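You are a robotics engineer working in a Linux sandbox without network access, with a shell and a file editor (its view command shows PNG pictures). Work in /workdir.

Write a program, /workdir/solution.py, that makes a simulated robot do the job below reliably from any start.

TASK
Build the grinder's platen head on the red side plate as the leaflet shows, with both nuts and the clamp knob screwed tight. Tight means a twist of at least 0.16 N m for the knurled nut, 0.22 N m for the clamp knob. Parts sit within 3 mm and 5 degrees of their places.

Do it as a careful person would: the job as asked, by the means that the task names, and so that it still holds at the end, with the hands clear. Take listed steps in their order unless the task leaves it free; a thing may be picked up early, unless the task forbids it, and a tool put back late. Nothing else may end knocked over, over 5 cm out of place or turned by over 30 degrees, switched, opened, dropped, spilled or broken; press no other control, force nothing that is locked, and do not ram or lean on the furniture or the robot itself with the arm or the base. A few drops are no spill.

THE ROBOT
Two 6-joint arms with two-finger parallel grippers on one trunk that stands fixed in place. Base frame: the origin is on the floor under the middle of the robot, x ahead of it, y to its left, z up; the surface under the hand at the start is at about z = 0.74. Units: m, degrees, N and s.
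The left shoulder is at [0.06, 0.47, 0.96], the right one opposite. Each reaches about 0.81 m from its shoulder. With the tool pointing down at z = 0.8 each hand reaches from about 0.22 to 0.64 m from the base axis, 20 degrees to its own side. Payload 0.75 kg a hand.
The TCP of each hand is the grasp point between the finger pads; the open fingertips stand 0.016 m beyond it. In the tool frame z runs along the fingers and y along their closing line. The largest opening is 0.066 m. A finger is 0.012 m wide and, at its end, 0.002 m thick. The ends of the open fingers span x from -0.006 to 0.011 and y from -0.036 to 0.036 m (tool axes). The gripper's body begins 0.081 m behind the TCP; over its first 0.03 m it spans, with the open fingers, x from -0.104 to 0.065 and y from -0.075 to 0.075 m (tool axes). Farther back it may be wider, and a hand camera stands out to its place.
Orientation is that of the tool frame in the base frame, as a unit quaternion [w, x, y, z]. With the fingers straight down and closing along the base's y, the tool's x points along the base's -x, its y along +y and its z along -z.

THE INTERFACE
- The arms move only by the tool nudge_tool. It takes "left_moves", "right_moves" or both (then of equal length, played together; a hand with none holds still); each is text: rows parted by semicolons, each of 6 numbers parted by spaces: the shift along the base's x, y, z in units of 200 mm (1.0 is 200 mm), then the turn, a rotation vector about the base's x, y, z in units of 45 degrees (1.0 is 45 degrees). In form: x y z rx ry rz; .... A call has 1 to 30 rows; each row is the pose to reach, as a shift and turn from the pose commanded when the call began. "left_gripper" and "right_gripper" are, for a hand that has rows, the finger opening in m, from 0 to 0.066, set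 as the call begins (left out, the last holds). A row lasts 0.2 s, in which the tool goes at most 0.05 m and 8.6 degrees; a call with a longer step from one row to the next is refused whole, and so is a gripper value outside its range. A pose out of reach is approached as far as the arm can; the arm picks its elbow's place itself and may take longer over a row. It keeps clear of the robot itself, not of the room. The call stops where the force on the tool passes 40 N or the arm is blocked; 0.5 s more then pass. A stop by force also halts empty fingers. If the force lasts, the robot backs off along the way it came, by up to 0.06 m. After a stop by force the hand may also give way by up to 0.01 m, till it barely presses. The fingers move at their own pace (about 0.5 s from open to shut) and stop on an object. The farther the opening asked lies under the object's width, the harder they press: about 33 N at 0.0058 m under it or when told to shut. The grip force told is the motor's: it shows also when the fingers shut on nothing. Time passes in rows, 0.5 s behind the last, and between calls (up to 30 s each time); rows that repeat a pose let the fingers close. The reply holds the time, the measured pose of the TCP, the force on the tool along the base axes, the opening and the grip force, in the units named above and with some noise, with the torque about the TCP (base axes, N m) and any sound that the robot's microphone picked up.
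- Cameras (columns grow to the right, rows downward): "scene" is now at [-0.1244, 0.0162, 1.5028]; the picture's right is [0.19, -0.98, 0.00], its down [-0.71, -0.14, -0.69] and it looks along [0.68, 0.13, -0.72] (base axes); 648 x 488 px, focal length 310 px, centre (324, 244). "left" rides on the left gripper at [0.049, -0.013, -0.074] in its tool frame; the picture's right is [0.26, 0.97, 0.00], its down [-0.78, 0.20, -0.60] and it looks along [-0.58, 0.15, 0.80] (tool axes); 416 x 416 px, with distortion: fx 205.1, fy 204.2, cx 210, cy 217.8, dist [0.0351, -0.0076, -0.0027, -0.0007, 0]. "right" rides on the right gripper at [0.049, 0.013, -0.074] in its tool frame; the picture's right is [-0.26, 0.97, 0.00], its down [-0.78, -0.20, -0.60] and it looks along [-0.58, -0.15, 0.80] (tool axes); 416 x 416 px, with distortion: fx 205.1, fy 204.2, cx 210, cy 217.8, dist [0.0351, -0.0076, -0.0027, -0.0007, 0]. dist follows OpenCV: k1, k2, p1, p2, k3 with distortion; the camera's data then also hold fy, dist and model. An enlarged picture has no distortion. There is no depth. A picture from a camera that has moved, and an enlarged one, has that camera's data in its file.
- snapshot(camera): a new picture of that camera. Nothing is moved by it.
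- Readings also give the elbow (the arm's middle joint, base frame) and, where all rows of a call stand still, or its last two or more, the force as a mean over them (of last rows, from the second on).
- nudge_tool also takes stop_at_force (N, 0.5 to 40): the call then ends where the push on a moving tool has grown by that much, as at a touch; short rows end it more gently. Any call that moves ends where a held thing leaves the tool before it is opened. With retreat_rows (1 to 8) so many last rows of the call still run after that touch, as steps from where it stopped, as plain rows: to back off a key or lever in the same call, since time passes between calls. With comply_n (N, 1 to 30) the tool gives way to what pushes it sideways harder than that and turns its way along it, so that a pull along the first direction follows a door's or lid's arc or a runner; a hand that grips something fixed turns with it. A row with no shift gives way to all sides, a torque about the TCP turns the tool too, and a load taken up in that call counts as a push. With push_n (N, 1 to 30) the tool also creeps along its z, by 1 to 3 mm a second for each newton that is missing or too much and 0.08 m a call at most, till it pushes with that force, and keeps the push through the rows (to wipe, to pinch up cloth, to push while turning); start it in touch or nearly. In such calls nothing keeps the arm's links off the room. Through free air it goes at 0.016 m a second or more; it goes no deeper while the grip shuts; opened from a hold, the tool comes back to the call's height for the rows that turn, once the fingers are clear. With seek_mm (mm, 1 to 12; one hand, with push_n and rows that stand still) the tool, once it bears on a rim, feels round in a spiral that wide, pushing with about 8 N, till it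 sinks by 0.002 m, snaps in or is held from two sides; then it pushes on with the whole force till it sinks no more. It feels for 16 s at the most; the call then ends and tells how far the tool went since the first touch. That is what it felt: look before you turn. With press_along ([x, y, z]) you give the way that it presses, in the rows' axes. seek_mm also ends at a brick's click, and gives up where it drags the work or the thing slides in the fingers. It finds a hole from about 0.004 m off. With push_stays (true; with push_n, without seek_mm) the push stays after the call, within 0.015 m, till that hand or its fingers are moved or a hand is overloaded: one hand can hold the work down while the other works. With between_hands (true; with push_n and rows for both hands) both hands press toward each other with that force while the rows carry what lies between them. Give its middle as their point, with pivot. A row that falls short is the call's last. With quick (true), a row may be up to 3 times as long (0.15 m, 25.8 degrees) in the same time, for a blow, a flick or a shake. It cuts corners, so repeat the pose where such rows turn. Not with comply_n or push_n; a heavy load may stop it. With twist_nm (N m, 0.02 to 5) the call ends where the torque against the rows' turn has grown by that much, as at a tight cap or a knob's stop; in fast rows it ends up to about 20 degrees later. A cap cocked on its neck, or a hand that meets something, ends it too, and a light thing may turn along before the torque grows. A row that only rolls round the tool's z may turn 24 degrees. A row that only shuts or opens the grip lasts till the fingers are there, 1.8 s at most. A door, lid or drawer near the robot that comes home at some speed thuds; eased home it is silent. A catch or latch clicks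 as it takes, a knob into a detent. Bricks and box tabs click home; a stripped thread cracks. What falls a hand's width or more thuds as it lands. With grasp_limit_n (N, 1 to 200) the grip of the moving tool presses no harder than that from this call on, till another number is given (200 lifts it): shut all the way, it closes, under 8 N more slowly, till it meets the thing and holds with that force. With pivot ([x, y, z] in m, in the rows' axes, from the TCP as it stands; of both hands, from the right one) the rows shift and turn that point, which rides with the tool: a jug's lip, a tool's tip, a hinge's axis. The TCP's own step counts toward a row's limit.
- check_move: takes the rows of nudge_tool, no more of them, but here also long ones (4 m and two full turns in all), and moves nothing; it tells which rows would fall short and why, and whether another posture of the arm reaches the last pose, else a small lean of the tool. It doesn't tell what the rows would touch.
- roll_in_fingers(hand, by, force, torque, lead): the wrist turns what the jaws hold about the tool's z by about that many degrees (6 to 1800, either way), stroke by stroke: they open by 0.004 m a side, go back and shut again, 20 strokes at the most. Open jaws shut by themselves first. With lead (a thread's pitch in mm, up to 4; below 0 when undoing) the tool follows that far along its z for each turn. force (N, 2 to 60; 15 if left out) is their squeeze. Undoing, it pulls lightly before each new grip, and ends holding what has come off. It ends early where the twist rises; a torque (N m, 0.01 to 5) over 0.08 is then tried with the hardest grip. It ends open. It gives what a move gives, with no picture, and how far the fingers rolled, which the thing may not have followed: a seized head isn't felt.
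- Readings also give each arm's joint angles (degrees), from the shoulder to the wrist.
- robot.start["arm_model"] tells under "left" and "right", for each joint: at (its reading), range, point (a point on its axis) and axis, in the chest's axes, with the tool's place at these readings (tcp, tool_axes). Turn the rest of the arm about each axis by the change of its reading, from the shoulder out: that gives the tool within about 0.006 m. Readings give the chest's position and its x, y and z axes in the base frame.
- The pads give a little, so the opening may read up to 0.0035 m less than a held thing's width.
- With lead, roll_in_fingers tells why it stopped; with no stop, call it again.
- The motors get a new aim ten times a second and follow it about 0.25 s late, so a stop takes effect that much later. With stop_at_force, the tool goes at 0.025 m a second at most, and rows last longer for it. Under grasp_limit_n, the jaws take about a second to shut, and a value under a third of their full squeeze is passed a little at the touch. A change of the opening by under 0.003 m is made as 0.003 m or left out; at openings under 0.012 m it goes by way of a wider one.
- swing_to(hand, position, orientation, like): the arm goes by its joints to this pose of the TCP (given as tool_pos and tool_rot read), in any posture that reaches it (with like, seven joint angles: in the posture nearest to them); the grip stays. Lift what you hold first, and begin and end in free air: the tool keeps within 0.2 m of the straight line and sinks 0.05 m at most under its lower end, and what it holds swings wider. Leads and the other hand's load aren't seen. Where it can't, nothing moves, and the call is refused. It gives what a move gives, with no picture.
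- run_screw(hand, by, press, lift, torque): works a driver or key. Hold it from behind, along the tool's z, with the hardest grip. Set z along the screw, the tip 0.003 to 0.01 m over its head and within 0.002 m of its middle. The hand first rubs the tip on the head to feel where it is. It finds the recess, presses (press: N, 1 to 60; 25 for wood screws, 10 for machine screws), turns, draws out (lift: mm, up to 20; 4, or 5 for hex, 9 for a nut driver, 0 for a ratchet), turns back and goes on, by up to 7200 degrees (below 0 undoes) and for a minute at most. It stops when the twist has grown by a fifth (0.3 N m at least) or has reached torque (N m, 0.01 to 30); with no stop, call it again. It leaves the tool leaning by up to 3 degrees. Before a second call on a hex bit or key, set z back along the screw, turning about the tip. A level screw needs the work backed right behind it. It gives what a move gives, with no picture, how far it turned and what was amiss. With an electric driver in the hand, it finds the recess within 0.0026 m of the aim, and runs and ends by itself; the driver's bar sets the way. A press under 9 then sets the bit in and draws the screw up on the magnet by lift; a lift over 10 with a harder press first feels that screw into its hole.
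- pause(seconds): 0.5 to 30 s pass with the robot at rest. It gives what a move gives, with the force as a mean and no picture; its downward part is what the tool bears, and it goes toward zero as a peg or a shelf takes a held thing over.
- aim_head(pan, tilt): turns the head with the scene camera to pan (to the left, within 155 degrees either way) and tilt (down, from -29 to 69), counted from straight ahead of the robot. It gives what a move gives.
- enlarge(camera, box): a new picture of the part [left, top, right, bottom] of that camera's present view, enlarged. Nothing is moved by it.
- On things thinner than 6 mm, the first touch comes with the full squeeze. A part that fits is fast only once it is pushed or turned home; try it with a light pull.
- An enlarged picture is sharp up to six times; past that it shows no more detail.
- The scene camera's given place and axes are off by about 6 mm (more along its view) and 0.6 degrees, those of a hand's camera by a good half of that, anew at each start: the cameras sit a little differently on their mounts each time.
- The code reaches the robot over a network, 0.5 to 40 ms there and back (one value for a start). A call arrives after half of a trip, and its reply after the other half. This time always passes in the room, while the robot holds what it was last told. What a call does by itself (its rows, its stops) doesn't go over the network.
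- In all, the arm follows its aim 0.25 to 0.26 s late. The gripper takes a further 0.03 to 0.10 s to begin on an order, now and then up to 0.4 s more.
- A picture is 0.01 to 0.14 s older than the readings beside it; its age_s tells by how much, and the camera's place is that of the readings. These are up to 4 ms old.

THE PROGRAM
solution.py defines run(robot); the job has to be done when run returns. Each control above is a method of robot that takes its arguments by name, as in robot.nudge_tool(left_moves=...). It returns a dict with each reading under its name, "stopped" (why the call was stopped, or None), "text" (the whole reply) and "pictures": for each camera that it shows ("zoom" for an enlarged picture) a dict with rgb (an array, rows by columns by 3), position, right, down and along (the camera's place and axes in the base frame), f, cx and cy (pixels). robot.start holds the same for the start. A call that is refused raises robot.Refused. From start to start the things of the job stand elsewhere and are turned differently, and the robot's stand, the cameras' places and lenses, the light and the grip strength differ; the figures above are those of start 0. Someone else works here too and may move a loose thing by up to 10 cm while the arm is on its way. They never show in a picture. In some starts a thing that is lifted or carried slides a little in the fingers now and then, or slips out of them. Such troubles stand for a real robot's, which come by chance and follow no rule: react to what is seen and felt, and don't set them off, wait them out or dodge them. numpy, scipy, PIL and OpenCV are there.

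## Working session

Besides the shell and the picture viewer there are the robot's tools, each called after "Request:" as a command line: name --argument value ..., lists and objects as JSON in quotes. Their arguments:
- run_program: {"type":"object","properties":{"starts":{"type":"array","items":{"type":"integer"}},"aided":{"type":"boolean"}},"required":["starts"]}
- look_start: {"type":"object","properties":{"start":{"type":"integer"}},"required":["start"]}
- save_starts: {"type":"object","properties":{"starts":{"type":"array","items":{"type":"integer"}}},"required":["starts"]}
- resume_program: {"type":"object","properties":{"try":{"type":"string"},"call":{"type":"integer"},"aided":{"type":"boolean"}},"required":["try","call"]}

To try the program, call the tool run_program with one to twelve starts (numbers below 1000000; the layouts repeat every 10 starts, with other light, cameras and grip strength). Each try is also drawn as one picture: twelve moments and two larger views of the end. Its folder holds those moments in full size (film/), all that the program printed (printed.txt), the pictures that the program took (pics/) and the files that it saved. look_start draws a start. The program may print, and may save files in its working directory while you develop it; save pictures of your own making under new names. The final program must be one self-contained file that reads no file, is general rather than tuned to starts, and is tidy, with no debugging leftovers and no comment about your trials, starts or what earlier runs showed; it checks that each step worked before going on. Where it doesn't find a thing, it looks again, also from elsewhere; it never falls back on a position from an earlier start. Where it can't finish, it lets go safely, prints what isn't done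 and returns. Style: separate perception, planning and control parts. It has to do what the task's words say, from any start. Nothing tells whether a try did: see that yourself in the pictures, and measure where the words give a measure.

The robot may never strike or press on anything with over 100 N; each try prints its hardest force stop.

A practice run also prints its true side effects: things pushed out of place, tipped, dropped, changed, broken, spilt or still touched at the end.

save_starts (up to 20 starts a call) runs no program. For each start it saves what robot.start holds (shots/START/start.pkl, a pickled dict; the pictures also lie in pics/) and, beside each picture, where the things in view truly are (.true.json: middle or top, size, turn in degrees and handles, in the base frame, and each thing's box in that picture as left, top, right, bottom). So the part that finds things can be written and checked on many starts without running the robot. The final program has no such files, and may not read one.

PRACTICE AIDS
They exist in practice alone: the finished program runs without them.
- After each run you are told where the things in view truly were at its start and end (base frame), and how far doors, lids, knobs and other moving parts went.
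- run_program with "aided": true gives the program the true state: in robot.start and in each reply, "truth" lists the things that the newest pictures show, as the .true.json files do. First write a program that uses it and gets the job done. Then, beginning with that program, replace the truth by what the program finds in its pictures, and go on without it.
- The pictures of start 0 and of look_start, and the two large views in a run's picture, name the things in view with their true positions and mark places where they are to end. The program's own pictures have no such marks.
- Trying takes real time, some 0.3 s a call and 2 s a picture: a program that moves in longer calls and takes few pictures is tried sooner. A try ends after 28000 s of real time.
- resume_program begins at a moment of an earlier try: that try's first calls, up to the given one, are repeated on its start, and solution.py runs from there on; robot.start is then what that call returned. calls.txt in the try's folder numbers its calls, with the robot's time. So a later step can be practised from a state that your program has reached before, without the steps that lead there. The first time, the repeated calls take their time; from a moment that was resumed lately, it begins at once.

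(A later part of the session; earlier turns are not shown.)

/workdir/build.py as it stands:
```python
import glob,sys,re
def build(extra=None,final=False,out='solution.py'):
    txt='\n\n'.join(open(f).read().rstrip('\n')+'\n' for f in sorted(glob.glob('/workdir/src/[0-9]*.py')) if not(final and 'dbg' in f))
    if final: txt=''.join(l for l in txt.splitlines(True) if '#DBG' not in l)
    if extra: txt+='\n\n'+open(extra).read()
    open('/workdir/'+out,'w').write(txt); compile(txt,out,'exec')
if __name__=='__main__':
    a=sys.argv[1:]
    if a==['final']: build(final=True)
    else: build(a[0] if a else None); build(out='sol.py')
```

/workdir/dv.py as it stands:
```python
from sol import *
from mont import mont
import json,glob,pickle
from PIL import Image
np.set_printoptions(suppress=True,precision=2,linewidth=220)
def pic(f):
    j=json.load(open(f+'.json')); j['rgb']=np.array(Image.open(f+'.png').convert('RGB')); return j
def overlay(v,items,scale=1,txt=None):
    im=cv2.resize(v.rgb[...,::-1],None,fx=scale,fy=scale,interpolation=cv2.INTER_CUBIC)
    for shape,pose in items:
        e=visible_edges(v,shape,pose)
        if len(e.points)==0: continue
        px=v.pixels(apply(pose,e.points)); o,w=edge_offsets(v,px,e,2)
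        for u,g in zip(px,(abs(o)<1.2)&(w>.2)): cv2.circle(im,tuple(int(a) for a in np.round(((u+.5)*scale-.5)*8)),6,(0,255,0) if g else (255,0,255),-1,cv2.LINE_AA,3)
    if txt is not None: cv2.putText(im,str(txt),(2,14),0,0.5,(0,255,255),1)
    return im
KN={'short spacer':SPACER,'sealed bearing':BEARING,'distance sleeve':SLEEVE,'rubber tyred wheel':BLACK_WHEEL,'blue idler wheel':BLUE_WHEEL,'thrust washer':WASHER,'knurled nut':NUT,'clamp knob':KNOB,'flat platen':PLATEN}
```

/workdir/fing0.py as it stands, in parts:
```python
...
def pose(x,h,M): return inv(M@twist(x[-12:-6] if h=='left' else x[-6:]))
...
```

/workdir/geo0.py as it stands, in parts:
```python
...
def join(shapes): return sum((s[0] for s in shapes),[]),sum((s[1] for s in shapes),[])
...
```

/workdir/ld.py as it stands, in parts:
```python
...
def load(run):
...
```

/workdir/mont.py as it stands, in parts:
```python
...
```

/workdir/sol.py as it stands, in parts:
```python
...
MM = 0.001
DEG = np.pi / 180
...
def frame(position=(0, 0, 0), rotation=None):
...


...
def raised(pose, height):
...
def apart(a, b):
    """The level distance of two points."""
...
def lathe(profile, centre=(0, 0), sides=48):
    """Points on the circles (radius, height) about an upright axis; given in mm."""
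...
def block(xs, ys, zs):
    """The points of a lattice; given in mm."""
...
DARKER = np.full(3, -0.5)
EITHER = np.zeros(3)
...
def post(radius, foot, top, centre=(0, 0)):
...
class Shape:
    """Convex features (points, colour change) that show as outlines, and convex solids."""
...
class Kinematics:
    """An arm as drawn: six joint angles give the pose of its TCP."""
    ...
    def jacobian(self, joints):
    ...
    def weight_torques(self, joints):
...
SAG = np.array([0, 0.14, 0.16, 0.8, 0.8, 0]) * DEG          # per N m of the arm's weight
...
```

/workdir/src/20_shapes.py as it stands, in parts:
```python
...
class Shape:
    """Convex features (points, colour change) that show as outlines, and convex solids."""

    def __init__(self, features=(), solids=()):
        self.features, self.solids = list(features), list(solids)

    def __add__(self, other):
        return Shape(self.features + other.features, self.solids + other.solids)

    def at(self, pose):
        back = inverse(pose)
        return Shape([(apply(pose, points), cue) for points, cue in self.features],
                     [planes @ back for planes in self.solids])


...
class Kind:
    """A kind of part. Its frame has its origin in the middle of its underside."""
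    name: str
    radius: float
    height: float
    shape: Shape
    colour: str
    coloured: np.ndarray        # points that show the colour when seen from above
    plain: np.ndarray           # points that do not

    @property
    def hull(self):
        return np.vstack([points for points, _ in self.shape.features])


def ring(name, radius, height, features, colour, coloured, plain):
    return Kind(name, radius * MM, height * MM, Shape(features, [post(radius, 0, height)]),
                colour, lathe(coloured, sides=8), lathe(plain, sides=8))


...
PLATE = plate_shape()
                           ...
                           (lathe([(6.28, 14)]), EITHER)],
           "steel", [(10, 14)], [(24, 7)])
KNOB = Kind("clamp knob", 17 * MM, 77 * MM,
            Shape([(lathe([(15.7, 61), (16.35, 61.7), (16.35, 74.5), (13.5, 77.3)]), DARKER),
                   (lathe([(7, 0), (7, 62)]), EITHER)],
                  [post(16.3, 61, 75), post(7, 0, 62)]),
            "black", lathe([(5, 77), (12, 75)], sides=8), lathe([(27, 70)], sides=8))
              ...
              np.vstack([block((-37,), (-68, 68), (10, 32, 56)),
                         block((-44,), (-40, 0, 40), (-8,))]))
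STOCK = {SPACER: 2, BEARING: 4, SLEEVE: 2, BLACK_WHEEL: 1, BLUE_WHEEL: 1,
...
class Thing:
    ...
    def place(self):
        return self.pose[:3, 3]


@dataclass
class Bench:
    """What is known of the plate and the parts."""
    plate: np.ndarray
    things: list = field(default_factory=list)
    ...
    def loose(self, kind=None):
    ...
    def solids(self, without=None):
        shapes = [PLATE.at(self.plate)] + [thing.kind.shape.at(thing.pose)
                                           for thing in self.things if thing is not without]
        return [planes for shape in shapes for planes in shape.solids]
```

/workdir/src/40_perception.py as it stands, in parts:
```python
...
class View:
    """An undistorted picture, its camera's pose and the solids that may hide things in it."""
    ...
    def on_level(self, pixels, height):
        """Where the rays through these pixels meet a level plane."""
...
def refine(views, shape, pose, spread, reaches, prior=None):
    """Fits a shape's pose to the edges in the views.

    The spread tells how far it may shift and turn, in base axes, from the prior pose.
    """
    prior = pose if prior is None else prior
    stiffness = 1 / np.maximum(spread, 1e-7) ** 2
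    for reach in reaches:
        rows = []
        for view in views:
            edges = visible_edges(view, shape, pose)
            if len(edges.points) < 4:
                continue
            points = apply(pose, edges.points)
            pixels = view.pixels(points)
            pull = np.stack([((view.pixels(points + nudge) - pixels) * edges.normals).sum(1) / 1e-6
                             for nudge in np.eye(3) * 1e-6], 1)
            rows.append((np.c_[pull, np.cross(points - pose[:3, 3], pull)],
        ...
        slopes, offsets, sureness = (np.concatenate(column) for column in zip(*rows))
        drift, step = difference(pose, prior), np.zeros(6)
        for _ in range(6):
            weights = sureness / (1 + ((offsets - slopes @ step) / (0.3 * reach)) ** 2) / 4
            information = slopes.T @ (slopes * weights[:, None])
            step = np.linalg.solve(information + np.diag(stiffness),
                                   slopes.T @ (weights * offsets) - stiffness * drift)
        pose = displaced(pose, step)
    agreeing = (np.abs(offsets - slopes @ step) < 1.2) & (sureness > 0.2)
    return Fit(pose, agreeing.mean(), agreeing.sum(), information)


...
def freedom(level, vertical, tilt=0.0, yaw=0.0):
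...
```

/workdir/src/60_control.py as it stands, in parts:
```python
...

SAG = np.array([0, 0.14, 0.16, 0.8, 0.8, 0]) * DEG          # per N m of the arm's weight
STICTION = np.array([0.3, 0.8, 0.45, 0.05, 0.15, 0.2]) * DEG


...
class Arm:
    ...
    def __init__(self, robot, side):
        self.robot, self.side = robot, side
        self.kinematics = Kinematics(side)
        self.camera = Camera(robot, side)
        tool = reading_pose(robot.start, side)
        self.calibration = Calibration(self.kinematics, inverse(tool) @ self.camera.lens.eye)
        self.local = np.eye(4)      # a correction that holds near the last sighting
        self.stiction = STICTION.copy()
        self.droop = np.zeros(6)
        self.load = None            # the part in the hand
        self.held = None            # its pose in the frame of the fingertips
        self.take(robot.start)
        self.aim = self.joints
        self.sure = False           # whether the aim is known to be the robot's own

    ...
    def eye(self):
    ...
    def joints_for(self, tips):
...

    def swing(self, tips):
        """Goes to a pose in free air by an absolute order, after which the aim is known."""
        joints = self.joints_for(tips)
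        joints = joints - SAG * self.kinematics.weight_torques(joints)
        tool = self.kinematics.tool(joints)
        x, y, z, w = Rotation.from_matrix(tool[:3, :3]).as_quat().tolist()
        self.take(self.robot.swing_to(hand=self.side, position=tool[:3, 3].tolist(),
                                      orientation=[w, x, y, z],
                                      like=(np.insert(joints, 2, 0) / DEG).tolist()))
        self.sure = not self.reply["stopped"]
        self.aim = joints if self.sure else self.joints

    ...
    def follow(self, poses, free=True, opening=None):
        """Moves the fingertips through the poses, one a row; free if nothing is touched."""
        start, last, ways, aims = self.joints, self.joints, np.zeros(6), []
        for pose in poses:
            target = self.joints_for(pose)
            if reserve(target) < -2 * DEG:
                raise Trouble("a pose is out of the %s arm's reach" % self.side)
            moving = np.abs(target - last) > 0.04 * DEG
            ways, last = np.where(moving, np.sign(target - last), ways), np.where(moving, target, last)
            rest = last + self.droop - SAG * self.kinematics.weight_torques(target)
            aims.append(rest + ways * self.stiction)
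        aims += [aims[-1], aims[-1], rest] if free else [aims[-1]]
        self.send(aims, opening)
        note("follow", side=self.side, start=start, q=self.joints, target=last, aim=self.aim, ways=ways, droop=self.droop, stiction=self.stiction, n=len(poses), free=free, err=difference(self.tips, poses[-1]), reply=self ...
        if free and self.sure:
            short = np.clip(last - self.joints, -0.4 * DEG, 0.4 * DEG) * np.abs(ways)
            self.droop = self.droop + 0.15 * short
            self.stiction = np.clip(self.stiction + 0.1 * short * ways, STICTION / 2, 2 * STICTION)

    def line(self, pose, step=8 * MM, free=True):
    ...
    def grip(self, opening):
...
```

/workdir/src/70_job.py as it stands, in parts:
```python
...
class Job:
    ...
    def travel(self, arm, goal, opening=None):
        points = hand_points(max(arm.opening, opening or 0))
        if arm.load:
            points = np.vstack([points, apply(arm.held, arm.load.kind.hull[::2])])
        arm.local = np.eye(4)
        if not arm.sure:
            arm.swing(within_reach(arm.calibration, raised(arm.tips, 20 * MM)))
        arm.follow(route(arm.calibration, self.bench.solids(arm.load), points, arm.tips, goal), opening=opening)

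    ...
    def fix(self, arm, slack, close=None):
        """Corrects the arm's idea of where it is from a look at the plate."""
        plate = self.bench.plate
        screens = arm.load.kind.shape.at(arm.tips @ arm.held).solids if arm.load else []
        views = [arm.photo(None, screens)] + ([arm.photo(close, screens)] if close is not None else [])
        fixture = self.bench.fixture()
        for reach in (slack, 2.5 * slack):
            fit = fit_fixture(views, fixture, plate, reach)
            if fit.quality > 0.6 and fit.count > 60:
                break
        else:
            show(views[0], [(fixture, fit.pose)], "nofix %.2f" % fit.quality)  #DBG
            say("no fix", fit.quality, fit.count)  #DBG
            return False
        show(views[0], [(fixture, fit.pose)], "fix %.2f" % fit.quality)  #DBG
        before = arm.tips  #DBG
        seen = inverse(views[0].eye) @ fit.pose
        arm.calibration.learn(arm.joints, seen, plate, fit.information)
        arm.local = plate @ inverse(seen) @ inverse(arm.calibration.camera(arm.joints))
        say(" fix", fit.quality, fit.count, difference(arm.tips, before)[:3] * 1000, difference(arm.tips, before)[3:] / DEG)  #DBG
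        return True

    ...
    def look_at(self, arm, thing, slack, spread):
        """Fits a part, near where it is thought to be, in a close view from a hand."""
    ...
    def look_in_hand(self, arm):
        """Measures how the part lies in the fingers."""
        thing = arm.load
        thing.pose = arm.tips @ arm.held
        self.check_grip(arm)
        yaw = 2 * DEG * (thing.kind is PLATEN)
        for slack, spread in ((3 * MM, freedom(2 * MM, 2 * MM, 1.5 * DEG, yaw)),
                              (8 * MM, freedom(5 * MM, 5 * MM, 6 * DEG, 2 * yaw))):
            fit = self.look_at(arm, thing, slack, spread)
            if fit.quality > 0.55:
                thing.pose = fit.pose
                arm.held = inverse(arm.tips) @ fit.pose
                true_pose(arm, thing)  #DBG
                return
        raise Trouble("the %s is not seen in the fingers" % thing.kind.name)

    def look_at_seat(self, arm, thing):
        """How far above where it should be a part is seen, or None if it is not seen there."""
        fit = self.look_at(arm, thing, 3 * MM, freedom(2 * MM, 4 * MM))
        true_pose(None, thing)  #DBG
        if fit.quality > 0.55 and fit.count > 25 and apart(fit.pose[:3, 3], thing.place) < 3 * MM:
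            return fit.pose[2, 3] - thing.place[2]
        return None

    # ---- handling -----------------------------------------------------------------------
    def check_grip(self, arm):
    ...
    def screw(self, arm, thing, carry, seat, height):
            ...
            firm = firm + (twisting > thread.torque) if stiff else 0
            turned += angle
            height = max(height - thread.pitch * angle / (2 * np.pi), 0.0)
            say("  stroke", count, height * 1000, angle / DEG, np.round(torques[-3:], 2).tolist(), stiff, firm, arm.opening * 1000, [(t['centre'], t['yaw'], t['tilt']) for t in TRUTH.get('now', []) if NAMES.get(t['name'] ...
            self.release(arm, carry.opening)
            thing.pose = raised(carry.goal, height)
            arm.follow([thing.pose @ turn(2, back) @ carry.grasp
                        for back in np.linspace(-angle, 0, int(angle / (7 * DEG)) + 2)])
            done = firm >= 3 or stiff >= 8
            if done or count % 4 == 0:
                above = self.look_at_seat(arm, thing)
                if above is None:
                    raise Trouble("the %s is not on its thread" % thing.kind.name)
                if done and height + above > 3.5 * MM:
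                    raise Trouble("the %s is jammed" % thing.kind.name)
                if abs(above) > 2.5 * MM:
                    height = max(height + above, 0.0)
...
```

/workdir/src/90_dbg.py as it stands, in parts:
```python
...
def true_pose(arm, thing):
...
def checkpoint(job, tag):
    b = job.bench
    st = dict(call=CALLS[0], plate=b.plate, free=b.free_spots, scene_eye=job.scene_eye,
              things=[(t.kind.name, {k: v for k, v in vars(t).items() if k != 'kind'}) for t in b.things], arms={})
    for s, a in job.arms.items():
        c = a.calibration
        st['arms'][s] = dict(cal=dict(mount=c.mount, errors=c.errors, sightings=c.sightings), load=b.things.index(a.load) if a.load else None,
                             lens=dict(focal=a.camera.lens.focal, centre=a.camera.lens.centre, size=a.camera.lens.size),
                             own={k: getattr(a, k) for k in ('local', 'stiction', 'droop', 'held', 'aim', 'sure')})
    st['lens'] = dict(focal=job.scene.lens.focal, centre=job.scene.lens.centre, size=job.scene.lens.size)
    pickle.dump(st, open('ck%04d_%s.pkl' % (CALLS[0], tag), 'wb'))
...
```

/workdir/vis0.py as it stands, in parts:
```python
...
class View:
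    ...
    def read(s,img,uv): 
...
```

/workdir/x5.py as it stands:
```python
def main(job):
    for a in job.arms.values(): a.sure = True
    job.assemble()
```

View /tmp/a.png

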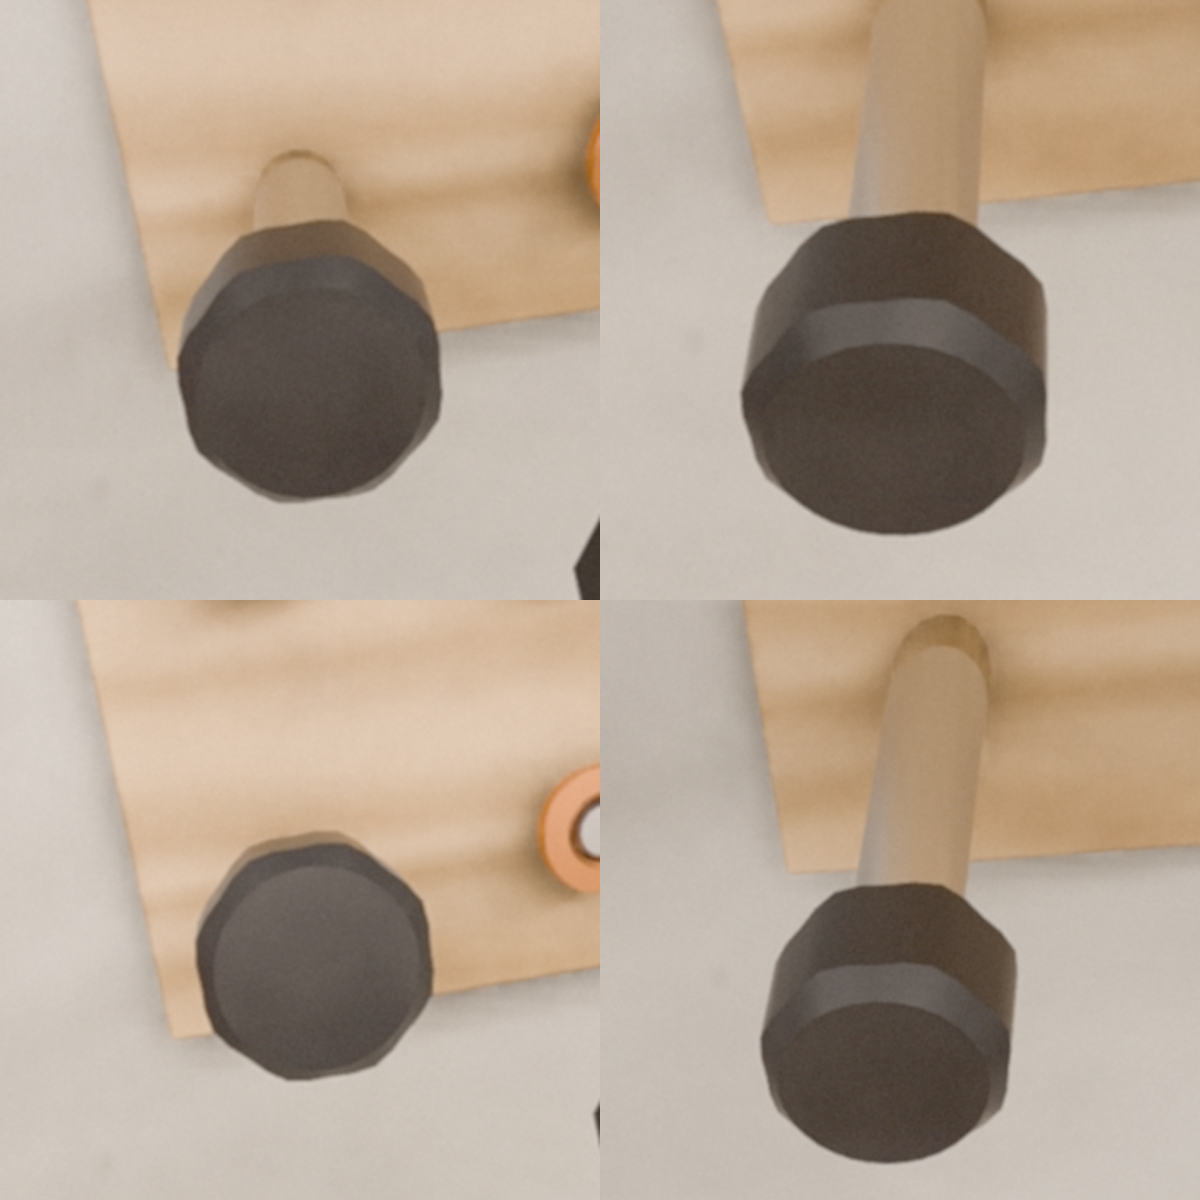

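```bash
cd /workdir; python3 build.py; cat > kn0.py <<'E'
from dv import *
L=pickle.load(open('runs/019_start0/log.pkl','rb'))
V=[l for l in L if l['what']=='view' and l['call'] in (833,844)]
v=View(pic('runs/019_start0/pics/896_zoom')); v.eye=V[0]['eye']; pose=V[0]['poses'][0]
print(pose[:3,3])
# outline of dark head
g=v.image.mean(-1); m=(g<75).astype(np.uint8)
n,lab,st,mid=cv2.connectedComponentsWithStats(m)
k=lab[270,220]
c=max(cv2.findContours((lab==k).astype(np.uint8),0,1)[0],key=len)[:,0]
for h in (61,74):
    p=(v.on_level(c,pose[2,3]+h*MM)-pose[:3,3])*1000
    a=np.degrees(np.arctan2(p[:,1],p[:,0])); r=np.hypot(p[:,0],p[:,1])
    print(h,[(b,round(float(r[(abs(a-b)<2.5)].mean()),1)) for b in range(-175,180,5)])
# near-top view
v=View(pic('runs/007_start0/pics/053_zoom'))
g=v.image.mean(-1); m=(g<95).astype(np.uint8)
n,lab,st,mid=cv2.connectedComponentsWithStats(m); k=lab[200,235]
c=max(cv2.findContours((lab==k).astype(np.uint8),0,1)[0],key=len)[:,0]
p=v.on_level(c,0.831)*1000; p=p[:,:2]-(p.min(0)+p.max(0))[:2]/2
a=np.degrees(np.arctan2(p[:,1],p[:,0])); r=np.hypot(p[:,0],p[:,1])
print([(b,round(float(r[(abs(a-b)<3)].mean()),1)) for b in range(-175,180,5)])
E
python3 kn0.py
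```

```text
[0.53 0.21 0.76]
61 [(-175, 15.7), (-170, 15.7), (-165, 15.9), (-160, 15.9), (-155, 15.6), (-150, 15.4), (-145, 15.3), (-140, 15.2), (-135, 15.3), (-130, 15.5), (-125, 15.7), (-120, 15.8), (-115, 15.9), (-110, 16.0), (-105, 16.3), (-100, 16.6), (-95, 17.1), (-90, 17.8), (-85, 18.8), (-80, 20.1), (-75, 21.2), (-70, 22.3), (-65, 23.4), (-60, 24.8), (-55, 26.5), (-50, 27.9), (-45, 28.7), (-40, 29.8), (-35, 31.0), (-30, 31.9), (-25, 32.5), (-20, 32.9), (-15, 33.0), (-10, 33.0), (-5, 32.4), (0, 31.8), (5, 31.0), (10, 29.8), (15, 28.4), (20, 27.2), (25, 26.2), (30, 25.6), (35, 24.1), (40, 22.2), (45, 20.5), (50, 19.3), (55, 18.1), (60, 17.4), (65, 16.8), (70, 16.2), (75, 16.0), (80, 15.8), (85, 15.8), (90, 15.9), (95, 16.0), (100, 16.2), (105, 16.4), (110, 16.1), (115, 16.0), (120, 15.7), (125, 15.5), (130, 15.5), (135, 15.6), (140, 16.0), (145, 16.1), (150, 16.2), (155, 16.0), (160, 15.8), (165, 15.6), (170, 15.3), (175, 15.3)]
74 [(-175, 23.8), (-170, 22.8), (-165, 21.8), (-160, 21.0), (-155, 20.2), (-150, 19.2), (-145, 18.2), (-140, 17.4), (-135, 16.8), (-130, 16.5), (-125, 16.2), (-120, 16.2), (-115, 16.0), (-110, 15.8), (-105, 15.7), (-100, 15.5), (-95, 15.4), (-90, 15.5), (-85, 15.8), (-80, 15.9), (-75, 16.1), (-70, 16.0), (-65, 15.9), (-60, 16.0), (-55, 16.2), (-50, 16.4), (-45, 16.7), (-40, 16.8), (-35, 16.9), (-30, 17.1), (-25, 17.2), (-20, 17.2), (-15, 17.1), (-10, 17.3), (-5, 17.3), (0, 17.1), (5, 17.1), (10, 17.0), (15, 16.8), (20, 16.7), (25, 16.5), (30, 16.3), (35, 16.1), (40, 15.9), (45, 15.9), (50, 15.8), (55, 16.1), (60, 16.6), (65, 16.5), (70, 16.3), (75, 16.0), (80, 16.0), (85, 15.9), (90, 16.1), (95, 16.2), (100, 16.5), (105, 17.0), (110, 17.5), (115, 18.4), (120, 19.5), (125, 20.8), (130, 22.2), (135, 22.9), (140, 23.4), (145, 23.8), (150, 24.7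), (155, 25.4), (160, 25.3), (165, 25.1), (170, 24.7), (175, 24.7)]
[(-175, 16.4), (-170, 16.6), (-165, 16.7), (-160, 16.5), (-155, 16.3), (-150, 16.0), (-145, 15.7), (-140, 15.6), (-135, 15.6), (-130, 15.7), (-125, 15.8), (-120, 15.9), (-115, 16.0), (-110, 15.9), (-105, 15.8), (-100, 15.8), (-95, 15.7), (-90, 15.7), (-85, 15.8), (-80, 16.1), (-75, 16.3), (-70, 16.6), (-65, 16.6), (-60, 16.4), (-55, 16.2), (-50, 16.0), (-45, 16.0), (-40, 16.2), (-35, 16.5), (-30, 16.6), (-25, 16.7), (-20, 16.5), (-15, 16.4), (-10, 16.3), (-5, 16.1), (0, 16.1), (5, 16.4), (10, 16.5), (15, 16.8), (20, 16.8), (25, 16.5), (30, 16.3), (35, 16.2), (40, 16.1), (45, 16.3), (50, 16.5), (55, 16.7), (60, 16.9), (65, 16.6), (70, 16.3), (75, 16.1), (80, 15.8), (85, 15.7), (90, 15.8), (95, 15.9), (100, 16.0), (105, 16.1), (110, 15.9), (115, 15.6), (120, 15.5), (125, 15.3), (130, 15.2), (135, 15.3), (140, 15.5), (145, 15.7), (150, 15.9), (155, 16.2), (160, 16.3), (165, 16.3), (170, 16.2), (175, 16.1)]
```

```bash
cd /workdir; cat > kn1.py <<'E'
from dv import *
L=pickle.load(open('runs/019_start0/log.pkl','rb'))
V=[l for l in L if l['what']=='view' and l['call'] in (833,844)]
v=View(pic('runs/019_start0/pics/896_zoom')); v.eye=V[0]['eye']; pose=V[0]['poses'][0]
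def shape(r=16.1,z0=61,z1=74,rt=14,rs=8,zf=0,head=True,shank=True):
    f=[(lathe([(r,z0),(r,z1),(rt,77)]),DARKER),(lathe([(rt,77)]),EITHER)] if head else []
    if shank: f+=[(lathe([(rs,zf),(rs,62)]),EITHER)]
    return Shape(f,[post(r-.3,z0,z1),post(rs,0,62)])
for r in (15.9,16.1,16.3):
  for z0 in (60,61,62):
    for z1 in (73,74,75):
      for rt in (13.5,14,14.5):
        s=shape(r,z0,z1,rt,shank=False); f=refine([v],s,pose,freedom(5*MM,5*MM),(5,4,3,3))
        if f.quality>0.62: print(r,z0,z1,rt,round(f.quality,2),(f.pose[:3,3]*1000))
s=shape(shank=False); f=refine([v],s,pose,freedom(5*MM,.3*MM),(5,4,3,3),frame([*pose[:2,3],.757]))
print(f.pose[:3,3]*1000,f.quality)
for rs in (7.4,7.6,7.8,8,8.2,8.4):
    s=shape(rs=rs,head=False); g=refine([v],s,f.pose,freedom(1*MM,1*MM),(4,3,2)); print(rs,g.quality,g.pose[:3,3]*1000)
cv2.imwrite('/tmp/a.png',overlay(v,[(shape(),f.pose)],2))
E
python3 kn1.py
```

```text
15.9 60 73 14 0.66 [535.69 210.21 756.08]
15.9 60 74 13.5 0.64 [533.66 210.68 758.16]
15.9 60 74 14 0.66 [535.62 210.24 756.16]
15.9 60 75 14 0.69 [535.65 210.25 756.12]
15.9 61 73 13.5 0.7 [533.08 210.77 758.66]
15.9 61 74 13.5 0.72 [533.15 210.79 758.59]
15.9 61 75 13.5 0.66 [533.39 210.74 758.31]
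15.9 62 73 13.5 0.73 [532.22 210.96 759.38]
15.9 62 74 13.5 0.75 [532.36 210.96 759.26]
15.9 62 74 14 0.62 [532.52 210.82 758.62]
15.9 62 75 13.5 0.66 [532.52 210.9  759.05]
16.1 60 73 14 0.68 [535.98 210.12 755.82]
16.1 60 74 14 0.69 [535.94 210.13 755.87]
16.1 60 75 14 0.71 [536.09 210.13 755.71]
16.1 61 73 13.5 0.71 [533.48 210.63 758.3 ]
16.1 61 74 13.5 0.7 [533.61 210.61 758.16]
16.1 62 73 13.5 0.72 [532.68 210.9  759.  ]
16.1 62 74 13.5 0.72 [532.76 210.88 758.91]
16.1 62 74 14 0.62 [533.22 210.61 758.04]
16.1 62 75 13.5 0.65 [533.04 210.73 758.53]
16.3 60 73 14 0.69 [536.22 209.97 755.6 ]
16.3 60 74 14 0.71 [536.24 209.98 755.58]
16.3 60 75 14 0.7 [536.54 209.97 755.27]
16.3 61 73 13.5 0.65 [533.98 210.49 757.88]
16.3 61 73 14 0.68 [535.26 210.12 756.42]
16.3 61 74 13.5 0.68 [534.13 210.42 757.68]
16.3 61 74 14 0.73 [535.44 210.12 756.25]
16.3 61 75 14 0.69 [535.66 210.1  756.02]
16.3 62 73 13.5 0.72 [533.01 210.87 758.72]
16.3 62 74 13.5 0.71 [533.17 210.8  758.53]
[534.65 210.35 756.93] 0.5922330097087378
7.4 0.4875 [534.73 210.91 756.95]
7.6 0.49382716049382713 [534.64 210.67 757.19]
7.8 0.8313253012048193 [534.66 210.45 757.36]
8 0.8780487804878049 [535.1 210.3 756.9]
8.2 0.5542168674698795 [535.24 210.1  756.91]
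8.4 0.4880952380952381 [535.14 209.88 757.19]
```

View /tmp/a.png

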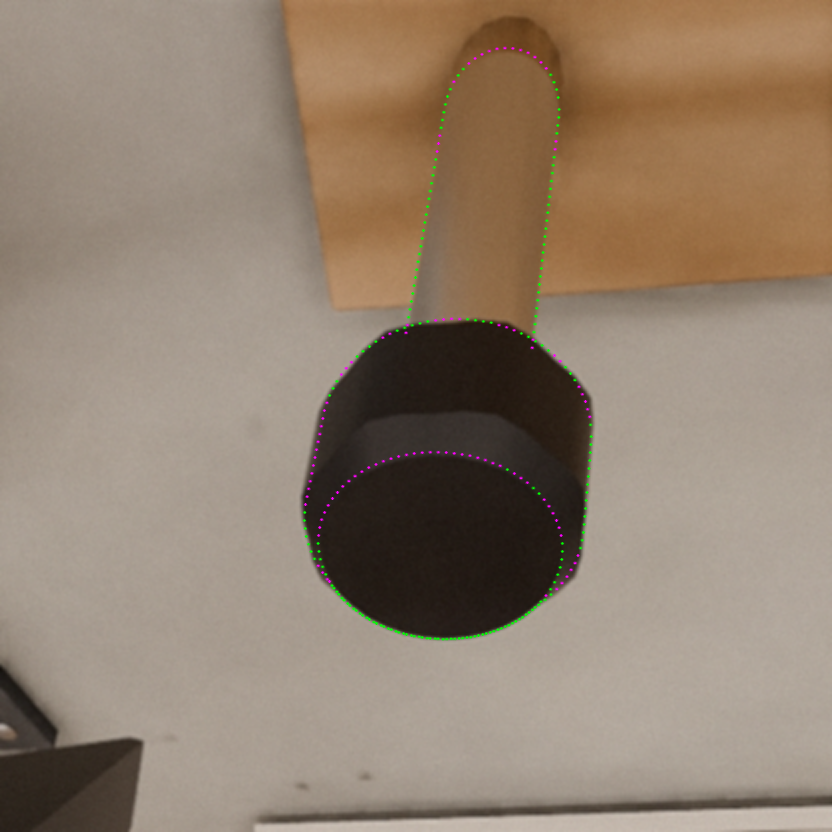

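```bash
cd /workdir; cat > an6.py <<'E'
from dv import *
import sys
L=pickle.load(open('runs/%s/log.pkl'%sys.argv[1],'rb')); a,b=int(sys.argv[2]),int(sys.argv[3])
for l in L:
    if l['what']=='follow' and a<=l['call']<=b:
        K=Kinematics(l['side']); s=l['side']
        J=K.jacobian(l['q']); pay=-9.81*J[2]
        print(l['call'],s[0],l['n'],int(l['free']),'q-t',(l['q']-l['target'])/DEG,'ways',l['ways'][[1,2,4]].astype(int),'droop',l['droop'][[1,2,4]]/DEG,'pay/kg',(SAG*pay)[[1,2,4]]/DEG,'err',l['err'][:3]*1000,'F',l['reply'][s+'_ft_force'])
E
python3 an6.py 019_start0 800 830
```

```text
801 r 14 1 q-t [-0.3  -0.17 -0.17 -0.03  0.17  0.  ] ways [ 1  1 -1] droop [ 0.06 -0.02 -0.02] pay/kg [0.87 0.56 0.43] err [ 1.95 -2.77  2.73] F [-6.2, -3.1, -0.2]
803 r 4 1 q-t [-0.05  0.1   0.01  0.11 -0.46 -0.3 ] ways [ 1  1 -1] droop [ 0.08  0.   -0.05] pay/kg [0.88 0.55 0.43] err [ 1.48  0.21 -0.66] F [7.9, 3.3, -0.3]
804 r 1 1 q-t [ 0.01 -0.08  0.21  0.01 -0.12 -0.09] ways [-1  0  1] droop [ 0.07 -0.    0.01] pay/kg [0.87 0.55 0.42] err [-0.38 -0.01 -0.29] F [-0.1, 0.3, 1.0]
806 r 1 1 q-t [-0.02 -0.32  0.06  0.01 -0.44  0.01] ways [ 1 -1 -1] droop [ 0.08 -0.    0.03] pay/kg [0.88 0.56 0.44] err [2.07 0.61 3.57] F [1.4, -0.1, 0.2]
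807 r 1 1 q-t [ 0.03 -0.01  0.18 -0.09 -0.03  0.02] ways [ 1 -1  1] droop [ 0.13 -0.01  0.09] pay/kg [0.87 0.55 0.42] err [-0.65 -0.32 -1.02] F [-4.8, -1.4, -0.8]
808 r 4 1 q-t [-0.03  0.03  0.09 -0.21  0.17  0.25] ways [ 1  1 -1] droop [ 0.13 -0.04  0.09] pay/kg [0.87 0.54 0.41] err [-0.85 -1.05 -1.19] F [-3.5, -0.8, 0.9]
809 r 1 1 q-t [-0.01  0.01  0.02  0.07 -0.32  0.21] ways [ 0 -1 -1] droop [ 0.12 -0.05  0.07] pay/kg [0.88 0.55 0.42] err [ 0.94  0.27 -0.16] F [-0.7, -0.8, 0.1]
811 r 6 0 q-t [ 0.03  1.34 -0.   -0.15  0.47  0.  ] ways [-1 -1  1] droop [ 0.12 -0.05  0.12] pay/kg [0.87 0.54 0.37] err [ -5.08  -2.11 -15.29] F [1.8, 0.7, -8.2]
813 r 26 1 q-t [ 0.31  1.11  0.4  -0.33  0.1  -0.  ] ways [ 1  1 -1] droop [ 0.12 -0.05  0.12] pay/kg [0.85 0.54 0.33] err [ -4.49  -1.32 -14.69] F [-3.7, -2.7, -5.3]
817 r 1 1 q-t [-0.02  0.82  0.14 -0.02 -0.12 -0.35] ways [-1  1 -1] droop [ 0.06 -0.11  0.1 ] pay/kg [0.85 0.54 0.35] err [-0.94 -1.34 -9.67] F [-3.2, -1.9, -7.2]
818 r 2 1 q-t [ 0.01  0.86 -0.28 -0.    0.04 -0.02] ways [-1 -1  1] droop [ 0.   -0.14  0.12] pay/kg [0.85 0.54 0.36] err [-0.24 -0.46 -7.67] F [5.2, 5.3, -3.5]
819 r 1 1 q-t [-0.02  0.74  0.44  0.01 -0.49 -0.12] ways [-1  1  0] droop [-0.06 -0.09  0.11] pay/kg [0.85 0.54 0.36] err [ -0.73  -1.43 -10.27] F [2.9, 3.5, -5.5]
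820 r 2 1 q-t [ 0.01  0.68 -0.22 -0.09 -0.01 -0.06] ways [-1 -1  1] droop [-0.12 -0.15  0.11] pay/kg [0.85 0.55 0.36] err [ 0.25 -0.58 -6.08] F [6.1, 5.6, -4.9]
821 r 1 1 q-t [-0.    0.67 -0.21 -0.05  0.13  0.24] ways [-1  1  0] droop [-0.18 -0.12  0.12] pay/kg [0.85 0.54 0.36] err [-0.26 -0.77 -6.07] F [4.0, 3.9, -3.9]
822 r 1 1 q-t [-0.01  0.66 -0.23 -0.04  0.18 -0.19] ways [-1  1 -1] droop [-0.24 -0.09  0.12] pay/kg [0.85 0.54 0.36] err [-0.26 -0.96 -5.95] F [3.8, 4.6, -4.1]
823 r 1 1 q-t [-0.02  0.61  0.08  0.07 -0.   -0.05] ways [-1  1 -1] droop [-0.3  -0.05  0.09] pay/kg [0.85 0.54 0.36] err [-0.7  -1.24 -7.07] F [6.8, 6.5, -4.3]
824 r 3 0 q-t [-0.06  0.04 -0.42 -0.13  0.54  0.22] ways [ 0  1 -1] droop [-0.36 -0.07  0.09] pay/kg [0.85 0.55 0.37] err [ 0.39 -0.78  1.22] F [0.4, 0.2, -3.3]
825 r 3 0 q-t [-0.02  0.18  0.39  0.05 -0.32 -0.03] ways [ 1  1 -1] droop [-0.36 -0.07  0.09] pay/kg [0.85 0.54 0.36] err [-0.51 -0.78 -3.96] F [0.0, -1.6, -3.0]
826 r 2 0 q-t [-0.   -0.07 -0.2  -0.05  0.43  0.09] ways [ 1  1 -1] droop [-0.36 -0.07  0.09] pay/kg [0.85 0.54 0.36] err [-0.16 -0.53  1.61] F [-5.1, -5.7, 1.6]
828 r 5 1 q-t [ 0.05 -0.45 -0.17  0.12  0.23 -0.08] ways [-1 -1  1] droop [-0.36 -0.07  0.09] pay/kg [0.85 0.55 0.39] err [-0.37  0.97  5.81] F [-1.8, -2.0, 0.3]
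```

```bash
cd /workdir; cat > an7.py <<'E'
from dv import *
import sys
for run in sys.argv[1:]:
  L=pickle.load(open('runs/%s/log.pkl'%run,'rb'))
  for side in ('left','right'):
    K=Kinematics(side); R=[]
    for l in L:
        if l['what']=='follow' and l['side']==side and l['free'] and 'stiction' in l:
            t=K.weight_torques(l['target']); a=l['aim']+l['ways']*l['stiction']
            R.append((t,a-l['q'],l['ways'],np.abs(l['q']-l['start']),l['n']))
    if len(R)<20: continue
    t,o,w,mv,n=[np.array(c) for c in zip(*R)]
    for j in (0,1,2,4):
        out=[]
        for d in (1,-1):
            k=(w[:,j]==d)&(mv[:,j]>0.15*DEG)
            if k.sum()<5: continue
            A=np.c_[np.ones(k.sum()),t[k,j]]
            if j==0: A=A[:,:1]
            c=np.linalg.lstsq(A,o[k,j]/DEG,rcond=None)[0]; r=o[k,j]/DEG-A@c
            out.append('dir %2d n %3d c %s sd %.2f'%(d,k.sum(),np.round(c,3).tolist(),r.std()))
        print(run,side[0],'j',j,'tau %.1f..%.1f'%(t[:,j].min(),t[:,j].max()),' | '.join(out))
E
python3 an7.py 014_start0 014_start3 018_start0
```

```text
014_start0 l j 0 tau 0.0..0.0 dir  1 n  22 c [0.206] sd 0.11 | dir -1 n  25 c [-0.315] sd 0.17
014_start0 l j 1 tau 2.1..9.3 dir  1 n  63 c [0.369, -0.108] sd 0.13 | dir -1 n  24 c [-0.518, -0.178] sd 0.14
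014_start0 l j 2 tau 2.6..4.1 dir  1 n  51 c [0.029, -0.008] sd 0.21 | dir -1 n  28 c [0.002, -0.248] sd 0.17
014_start0 l j 4 tau -0.1..0.4 dir  1 n  34 c [0.066, -0.635] sd 0.18 | dir -1 n  67 c [-0.303, 0.123] sd 0.22
014_start0 r j 0 tau 0.0..0.0 dir  1 n  14 c [0.053] sd 0.15 | dir -1 n  27 c [-0.354] sd 0.13
014_start0 r j 1 tau 1.9..9.7 dir  1 n  50 c [0.183, -0.075] sd 0.13 | dir -1 n  22 c [-0.268, -0.216] sd 0.12
014_start0 r j 2 tau 2.6..4.2 dir  1 n  46 c [0.327, -0.134] sd 0.17 | dir -1 n  29 c [0.22, -0.289] sd 0.22
014_start0 r j 4 tau -0.0..0.4 dir  1 n  33 c [0.23, -1.313] sd 0.22 | dir -1 n  56 c [-0.277, -0.343] sd 0.21
014_start3 l j 0 tau 0.0..0.0 dir  1 n  28 c [0.395] sd 0.53 | dir -1 n  39 c [-0.155] sd 0.46
014_start3 l j 1 tau 2.0..9.6 dir  1 n  96 c [-2.953, 0.527] sd 0.79 | dir -1 n  65 c [-0.561, 0.042] sd 0.85
014_start3 l j 2 tau 2.4..4.3 dir  1 n  68 c [-0.232, -0.763] sd 1.52 | dir -1 n  71 c [2.817, -2.133] sd 1.96
014_start3 l j 4 tau -0.0..0.5 dir  1 n 100 c [4.398, 3.2] sd 1.82 | dir -1 n  78 c [3.291, -0.687] sd 2.10
014_start3 r j 0 tau 0.0..0.0 dir  1 n  10 c [0.064] sd 0.14 | dir -1 n  14 c [-0.212] sd 0.14
014_start3 r j 1 tau 2.0..9.7 dir  1 n  26 c [0.177, -0.088] sd 0.18 | dir -1 n  15 c [-0.206, -0.233] sd 0.30
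014_start3 r j 2 tau 2.9..4.4 dir  1 n  27 c [0.206, -0.104] sd 0.24 | dir -1 n  21 c [-3.239, 0.621] sd 0.25
014_start3 r j 4 tau -0.0..0.5 dir  1 n  22 c [0.094, -0.925] sd 0.23 | dir -1 n  30 c [-0.218, -0.423] sd 0.17
018_start0 l j 0 tau 0.0..0.0 dir  1 n  26 c [0.373] sd 0.09
018_start0 l j 1 tau 2.2..10.2 dir  1 n  30 c [0.233, -0.085] sd 0.15
018_start0 l j 2 tau 3.9..4.2 dir  1 n   9 c [5.591, -1.395] sd 0.12 | dir -1 n  31 c [-3.605, 0.646] sd 0.24
018_start0 l j 4 tau 0.0..0.4 dir  1 n  31 c [-0.041, 0.633] sd 0.18 | dir -1 n   8 c [-0.198, -0.268] sd 0.18
018_start0 r j 0 tau 0.0..0.0 dir -1 n  27 c [-0.343] sd 0.06
018_start0 r j 1 tau 1.9..9.0 dir  1 n  29 c [-0.068, -0.037] sd 0.16
018_start0 r j 2 tau 2.9..4.1 dir  1 n   8 c [0.442, -0.173] sd 0.19 | dir -1 n  24 c [-54.014, 13.184] sd 0.25
018_start0 r j 4 tau 0.1..0.3 dir  1 n  30 c [0.264, -1.462] sd 0.23 | dir -1 n   6 c [-0.025, -1.447] sd 0.10
```

```bash
cd /workdir; python3 - <<'E'
import re
def sub(f,a,b,n=1):
    s=open(f).read(); assert s.count(a)>=1,(f,a); 
    if n==1: assert s.count(a)==1,(f,a,s.count(a))
    open(f,'w').write(s.replace(a,b))
f='src/20_shapes.py'
sub(f,'''    """Convex features (points, colour change) that show as outlines, and convex solids."""

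    def __init__(self, features=(), solids=()):
        self.features, self.solids = list(features), list(solids)
''','''    """Convex features (points, colour change) that show as outlines, and convex solids.

    Knurls and lobes make the true outline stray from the features by up to rough.
    """

    def __init__(self, features=(), solids=(), rough=0.0):
        self.features, self.solids, self.rough = list(features), list(solids), rough
''')
sub(f,'''    plain: np.ndarray           # points that do not
''','''    plain: np.ndarray           # points that do not
    mass: float = 0.0           # in kg, where it is enough to weigh an arm down
''')
sub(f,'''def ring(name, radius, height, features, colour, coloured, plain):
    return Kind(name, radius * MM, height * MM, Shape(features, [post(radius, 0, height)]),''','''def ring(name, radius, height, features, colour, coloured, plain, rough=0.0):
    return Kind(name, radius * MM, height * MM, Shape(features, [post(radius, 0, height)], rough),''')
sub(f,'''"steel", [(10, 14)], [(24, 7)])''','''"steel", [(10, 14)], [(24, 7)], 0.15 * MM)''')
sub(f,'''            Shape([(lathe([(15.7, 61), (16.35, 61.7), (16.35, 74.5), (13.5, 77.3)]), DARKER),
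                   (lathe([(7, 0), (7, 62)]), EITHER)],
                  [post(16.3, 61, 75), post(7, 0, 62)]),''','''            Shape([(lathe([(16.2, 61), (16.2, 74), (13.7, 77)]), DARKER),
                   (lathe([(7.9, 0), (7.9, 62)]), EITHER)],
                  [post(16.3, 60.5, 75), post(7.9, 0, 62)], 0.25 * MM),''')
sub(f,'''block((-44,), (-40, 0, 40), (-8,))]))''','''block((-44,), (-40, 0, 40), (-8,))]), 0.55)''')
f='src/40_perception.py'
sub(f,'''    stiffness = 1 / np.maximum(spread, 1e-7) ** 2
    for reach in reaches:
''','''    stiffness = 1 / np.maximum(spread, 1e-7) ** 2
    stray = shape.rough * views[0].focal / np.linalg.norm(pose[:3, 3] - views[0].eye[:3, 3])
    for reach in np.add(reaches, stray):
''')
sub(f,"(np.abs(offsets - slopes @ step) < 1.2) &","(np.abs(offsets - slopes @ step) < 1.2 + stray) &")
f='src/60_control.py'
sub(f,'''SAG = np.array([0, 0.14, 0.16, 0.8, 0.8, 0]) * DEG          # per N m of the arm's weight
STICTION = np.array([0.3, 0.8, 0.45, 0.05, 0.15, 0.2]) * DEG
''','''# How far each joint sags and sticks: by itself, per N m of the arm's weight and per N m of a load.
SAG = np.array([[0, 0, 0, 0, 0, 0], [0, 0.145, 0.14, 0.8, 0.8, 0], [0, 0.26, 0.08, 0.3, 0.3, 0]]) * DEG
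STICTION = np.array([[0.27, 0.29, 0.42, 0.05, 0.15, 0.2], [0, 0.055, 0, 0, 0, 0], [0, 0.09, 0.03, 0, 0, 0]]) * DEG
LEARNING_RATES = np.array([0.4, 0.55, 0.25, 0.12, 0.12, 0.12])
''')
sub(f,'''        self.stiction = STICTION.copy()
        self.droop = np.zeros(6)
''','''        self.leads = np.zeros((2, 6))       # learned extra aim of each joint, going down and up
        self.burden = 0.0           # the mass that the hand bears
''')
sub(f,'''    def swing(self, tips):
        """Goes to a pose in free air by an absolute order, after which the aim is known."""
        joints = self.joints_for(tips)
        joints = joints - SAG * self.kinematics.weight_torques(joints)
''','''    def aim_for(self, joints, ways=np.zeros(6)):
        """The aim that brings the joints to these angles, each moving its way (-1, 0 or 1)."""
        torques = np.array([np.ones(6), self.kinematics.weight_torques(joints),
                            -9.81 * self.burden * self.kinematics.jacobian(joints)[2]])
        lead = self.leads.mean(0) + ways * (self.leads[1] - self.leads[0]) / 2
        return joints - (SAG * torques).sum(0) + ways * (STICTION * np.abs(torques)).sum(0) + lead

    def swing(self, tips):
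        """Goes to a pose in free air by an absolute order, after which the aim is known."""
        joints = self.aim_for(self.joints_for(tips))
''')
sub(f,'''            rest = last + self.droop - SAG * self.kinematics.weight_torques(target)
            aims.append(rest + ways * self.stiction)
        aims += [aims[-1], aims[-1], rest] if free else [aims[-1]]
''','''            aims.append(self.aim_for(last, ways))
        aims += [aims[-1], aims[-1], self.aim_for(last)] if free else [aims[-1]]
''')
sub(f,"droop=self.droop, stiction=self.stiction,","droop=self.leads.mean(0), leads=self.leads, stiction=np.abs(self.aim_for(last, ways) - self.aim_for(last)), burden=self.burden,")
sub(f,'''            short = np.clip(last - self.joints, -0.4 * DEG, 0.4 * DEG) * np.abs(ways)
            self.droop = self.droop + 0.15 * short
            self.stiction = np.clip(self.stiction + 0.1 * short * ways, STICTION / 2, 2 * STICTION)
''','''            short = np.clip(last - self.joints, -0.5 * DEG, 0.5 * DEG) * [ways < 0, ways > 0]
            self.leads = np.clip(0.97 * self.leads + LEARNING_RATES * short, -0.6 * DEG, 0.6 * DEG)
''')
f='src/70_job.py'
sub(f,'''        screens = arm.load.kind.shape.at(arm.tips @ arm.held).solids if arm.load else []
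''','''        if arm.load:
            arm.load.pose = arm.tips @ arm.held
        screens = [planes for thing in self.bench.loose() for planes in thing.solids]
''')
sub(f,'''        fit = self.look_at(arm, thing, 3 * MM, freedom(2 * MM, 4 * MM))
        true_pose(None, thing)  #DBG
        if fit.quality > 0.55 and fit.count > 25 and apart(fit.pose[:3, 3], thing.place) < 3 * MM:
            return fit.pose[2, 3] - thing.place[2]
        return None
''','''        for doubt in (thing.kind.mass > 0, True):
            if doubt:
                self.fix(arm, 4 * MM)
            fit = self.look_at(arm, thing, 3 * MM, freedom(2 * MM, 4 * MM))
            true_pose(None, thing)  #DBG
            seen = fit.quality > 0.55 and fit.count > 25 and apart(fit.pose[:3, 3], thing.place) < 3 * MM
            above = fit.pose[2, 3] - thing.place[2] if seen else None
            if seen and abs(above) < 2.5 * MM:
                break
        return above
''')
sub(f,'''        self.check_grip(arm)
        arm.line(raised(arm.tips, 25 * MM), 5 * MM, free=False)
''','''        self.check_grip(arm)
        arm.burden = kind.mass
        arm.line(raised(arm.tips, 25 * MM), 5 * MM, free=False)
''')
sub(f,'''        thing = arm.load
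        thing.pose = arm.tips @ arm.held
        arm.grip(opening)
''','''        thing = arm.load
        if arm.burden:
            arm.burden = 0.0
            arm.line(arm.tips, free=False)
        thing.pose = arm.tips @ arm.held
        arm.grip(opening)
''')
sub(f,"done = firm >= 3 or stiff >= 8","done = firm >= 5 or stiff >= 10")
f='src/20_shapes.py'
sub(f,'''        return self.pose[:3, 3]

''','''        return self.pose[:3, 3]

    @property
    def solids(self):
        return self.kind.shape.at(self.pose).solids

''')
sub(f,'''        shapes = [PLATE.at(self.plate)] + [thing.kind.shape.at(thing.pose)
                                           for thing in self.things if thing is not without]
        return [planes for shape in shapes for planes in shape.solids]''','''        return PLATE.at(self.plate).solids + [planes for thing in self.things
                                              if thing is not without for planes in thing.solids]''')
f='src/90_dbg.py'
sub(f,"('local', 'stiction', 'droop', 'held', 'aim', 'sure')","('local', 'leads', 'burden', 'held', 'aim', 'sure')")
E
python3 rs.py 019_start0 829 x5.py
```

```text
/workdir/runs/019_start0/ck0829_clampknob.pkl
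```

Request:
resume_program --try "019_start0" --call 829 --aided true

```text
start 0: the program ran to its end; ended at 1976 s after 234 calls; force stops 0; side effects: none; picture: runs/020_start0/film.png
truly, at the start (base frame, m): short spacer middle [0.409, 0.233, 0.763], turned -96.0 degrees; sealed bearing middle [0.422, 0.357, 0.762], turned -96.0 degrees; distance sleeve middle [0.452, -0.095, 0.775], turned -93.0 degrees; rubber tyred wheel middle [0.382, -0.292, 0.764], turned -77.0 degrees; sealed bearing middle [0.484, 0.35, 0.762], turned -96.0 degrees; thrust washer middle [0.546, 0.344, 0.759], turned -96.0 degrees; short spacer middle [0.471, 0.227, 0.763], turned -96.0 degrees; sealed bearing middle [0.416, 0.295, 0.762], turned -96.0 degrees; distance sleeve middle [0.449, -0.157, 0.775], turned -93.0 degrees; blue idler wheel middle [0.639, -0.301, 0.764], turned -71.0 degrees; sealed bearing middle [0.478, 0.289, 0.762], turned -96.0 degrees; thrust washer middle [0.539, 0.282, 0.759], turned -96.0 degrees; flat platen middle [0.652, -0.174, 0.772], turned -96.0 degrees; knurled nut middle [0.391, -0.092, 0.764], turned -93.0 degrees; knurled nut middle [0.387, -0.154, 0.764], turned -93.0 degrees; clamp knob middle [0.533, 0.221, 0.795], turned -96.0 degrees
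truly, at the end (base frame, m): rubber tyred wheel middle [0.49, 0.09, 0.836], turned -22.0 degrees; sealed bearing middle [0.49, -0.09, 0.859], turned -147.0 degrees; blue idler wheel middle [0.49, -0.09, 0.836], turned -84.0 degrees; sealed bearing middle [0.49, 0.09, 0.859], turned -114.0 degrees; thrust washer middle [0.49, 0.09, 0.867], turned -75.0 degrees; flat platen middle [0.494, 0.0, 0.828], turned -90.0 degrees; knurled nut middle [0.49, 0.09, 0.877], turned -26.0 degrees; knurled nut middle [0.49, -0.09, 0.877], turned -45.0 degrees; clamp knob middle [0.504, 0.0, 0.842], turned -126.0 degrees; bearing board middle [0.477, 0.289, 0.755], turned -96.0 degrees
```

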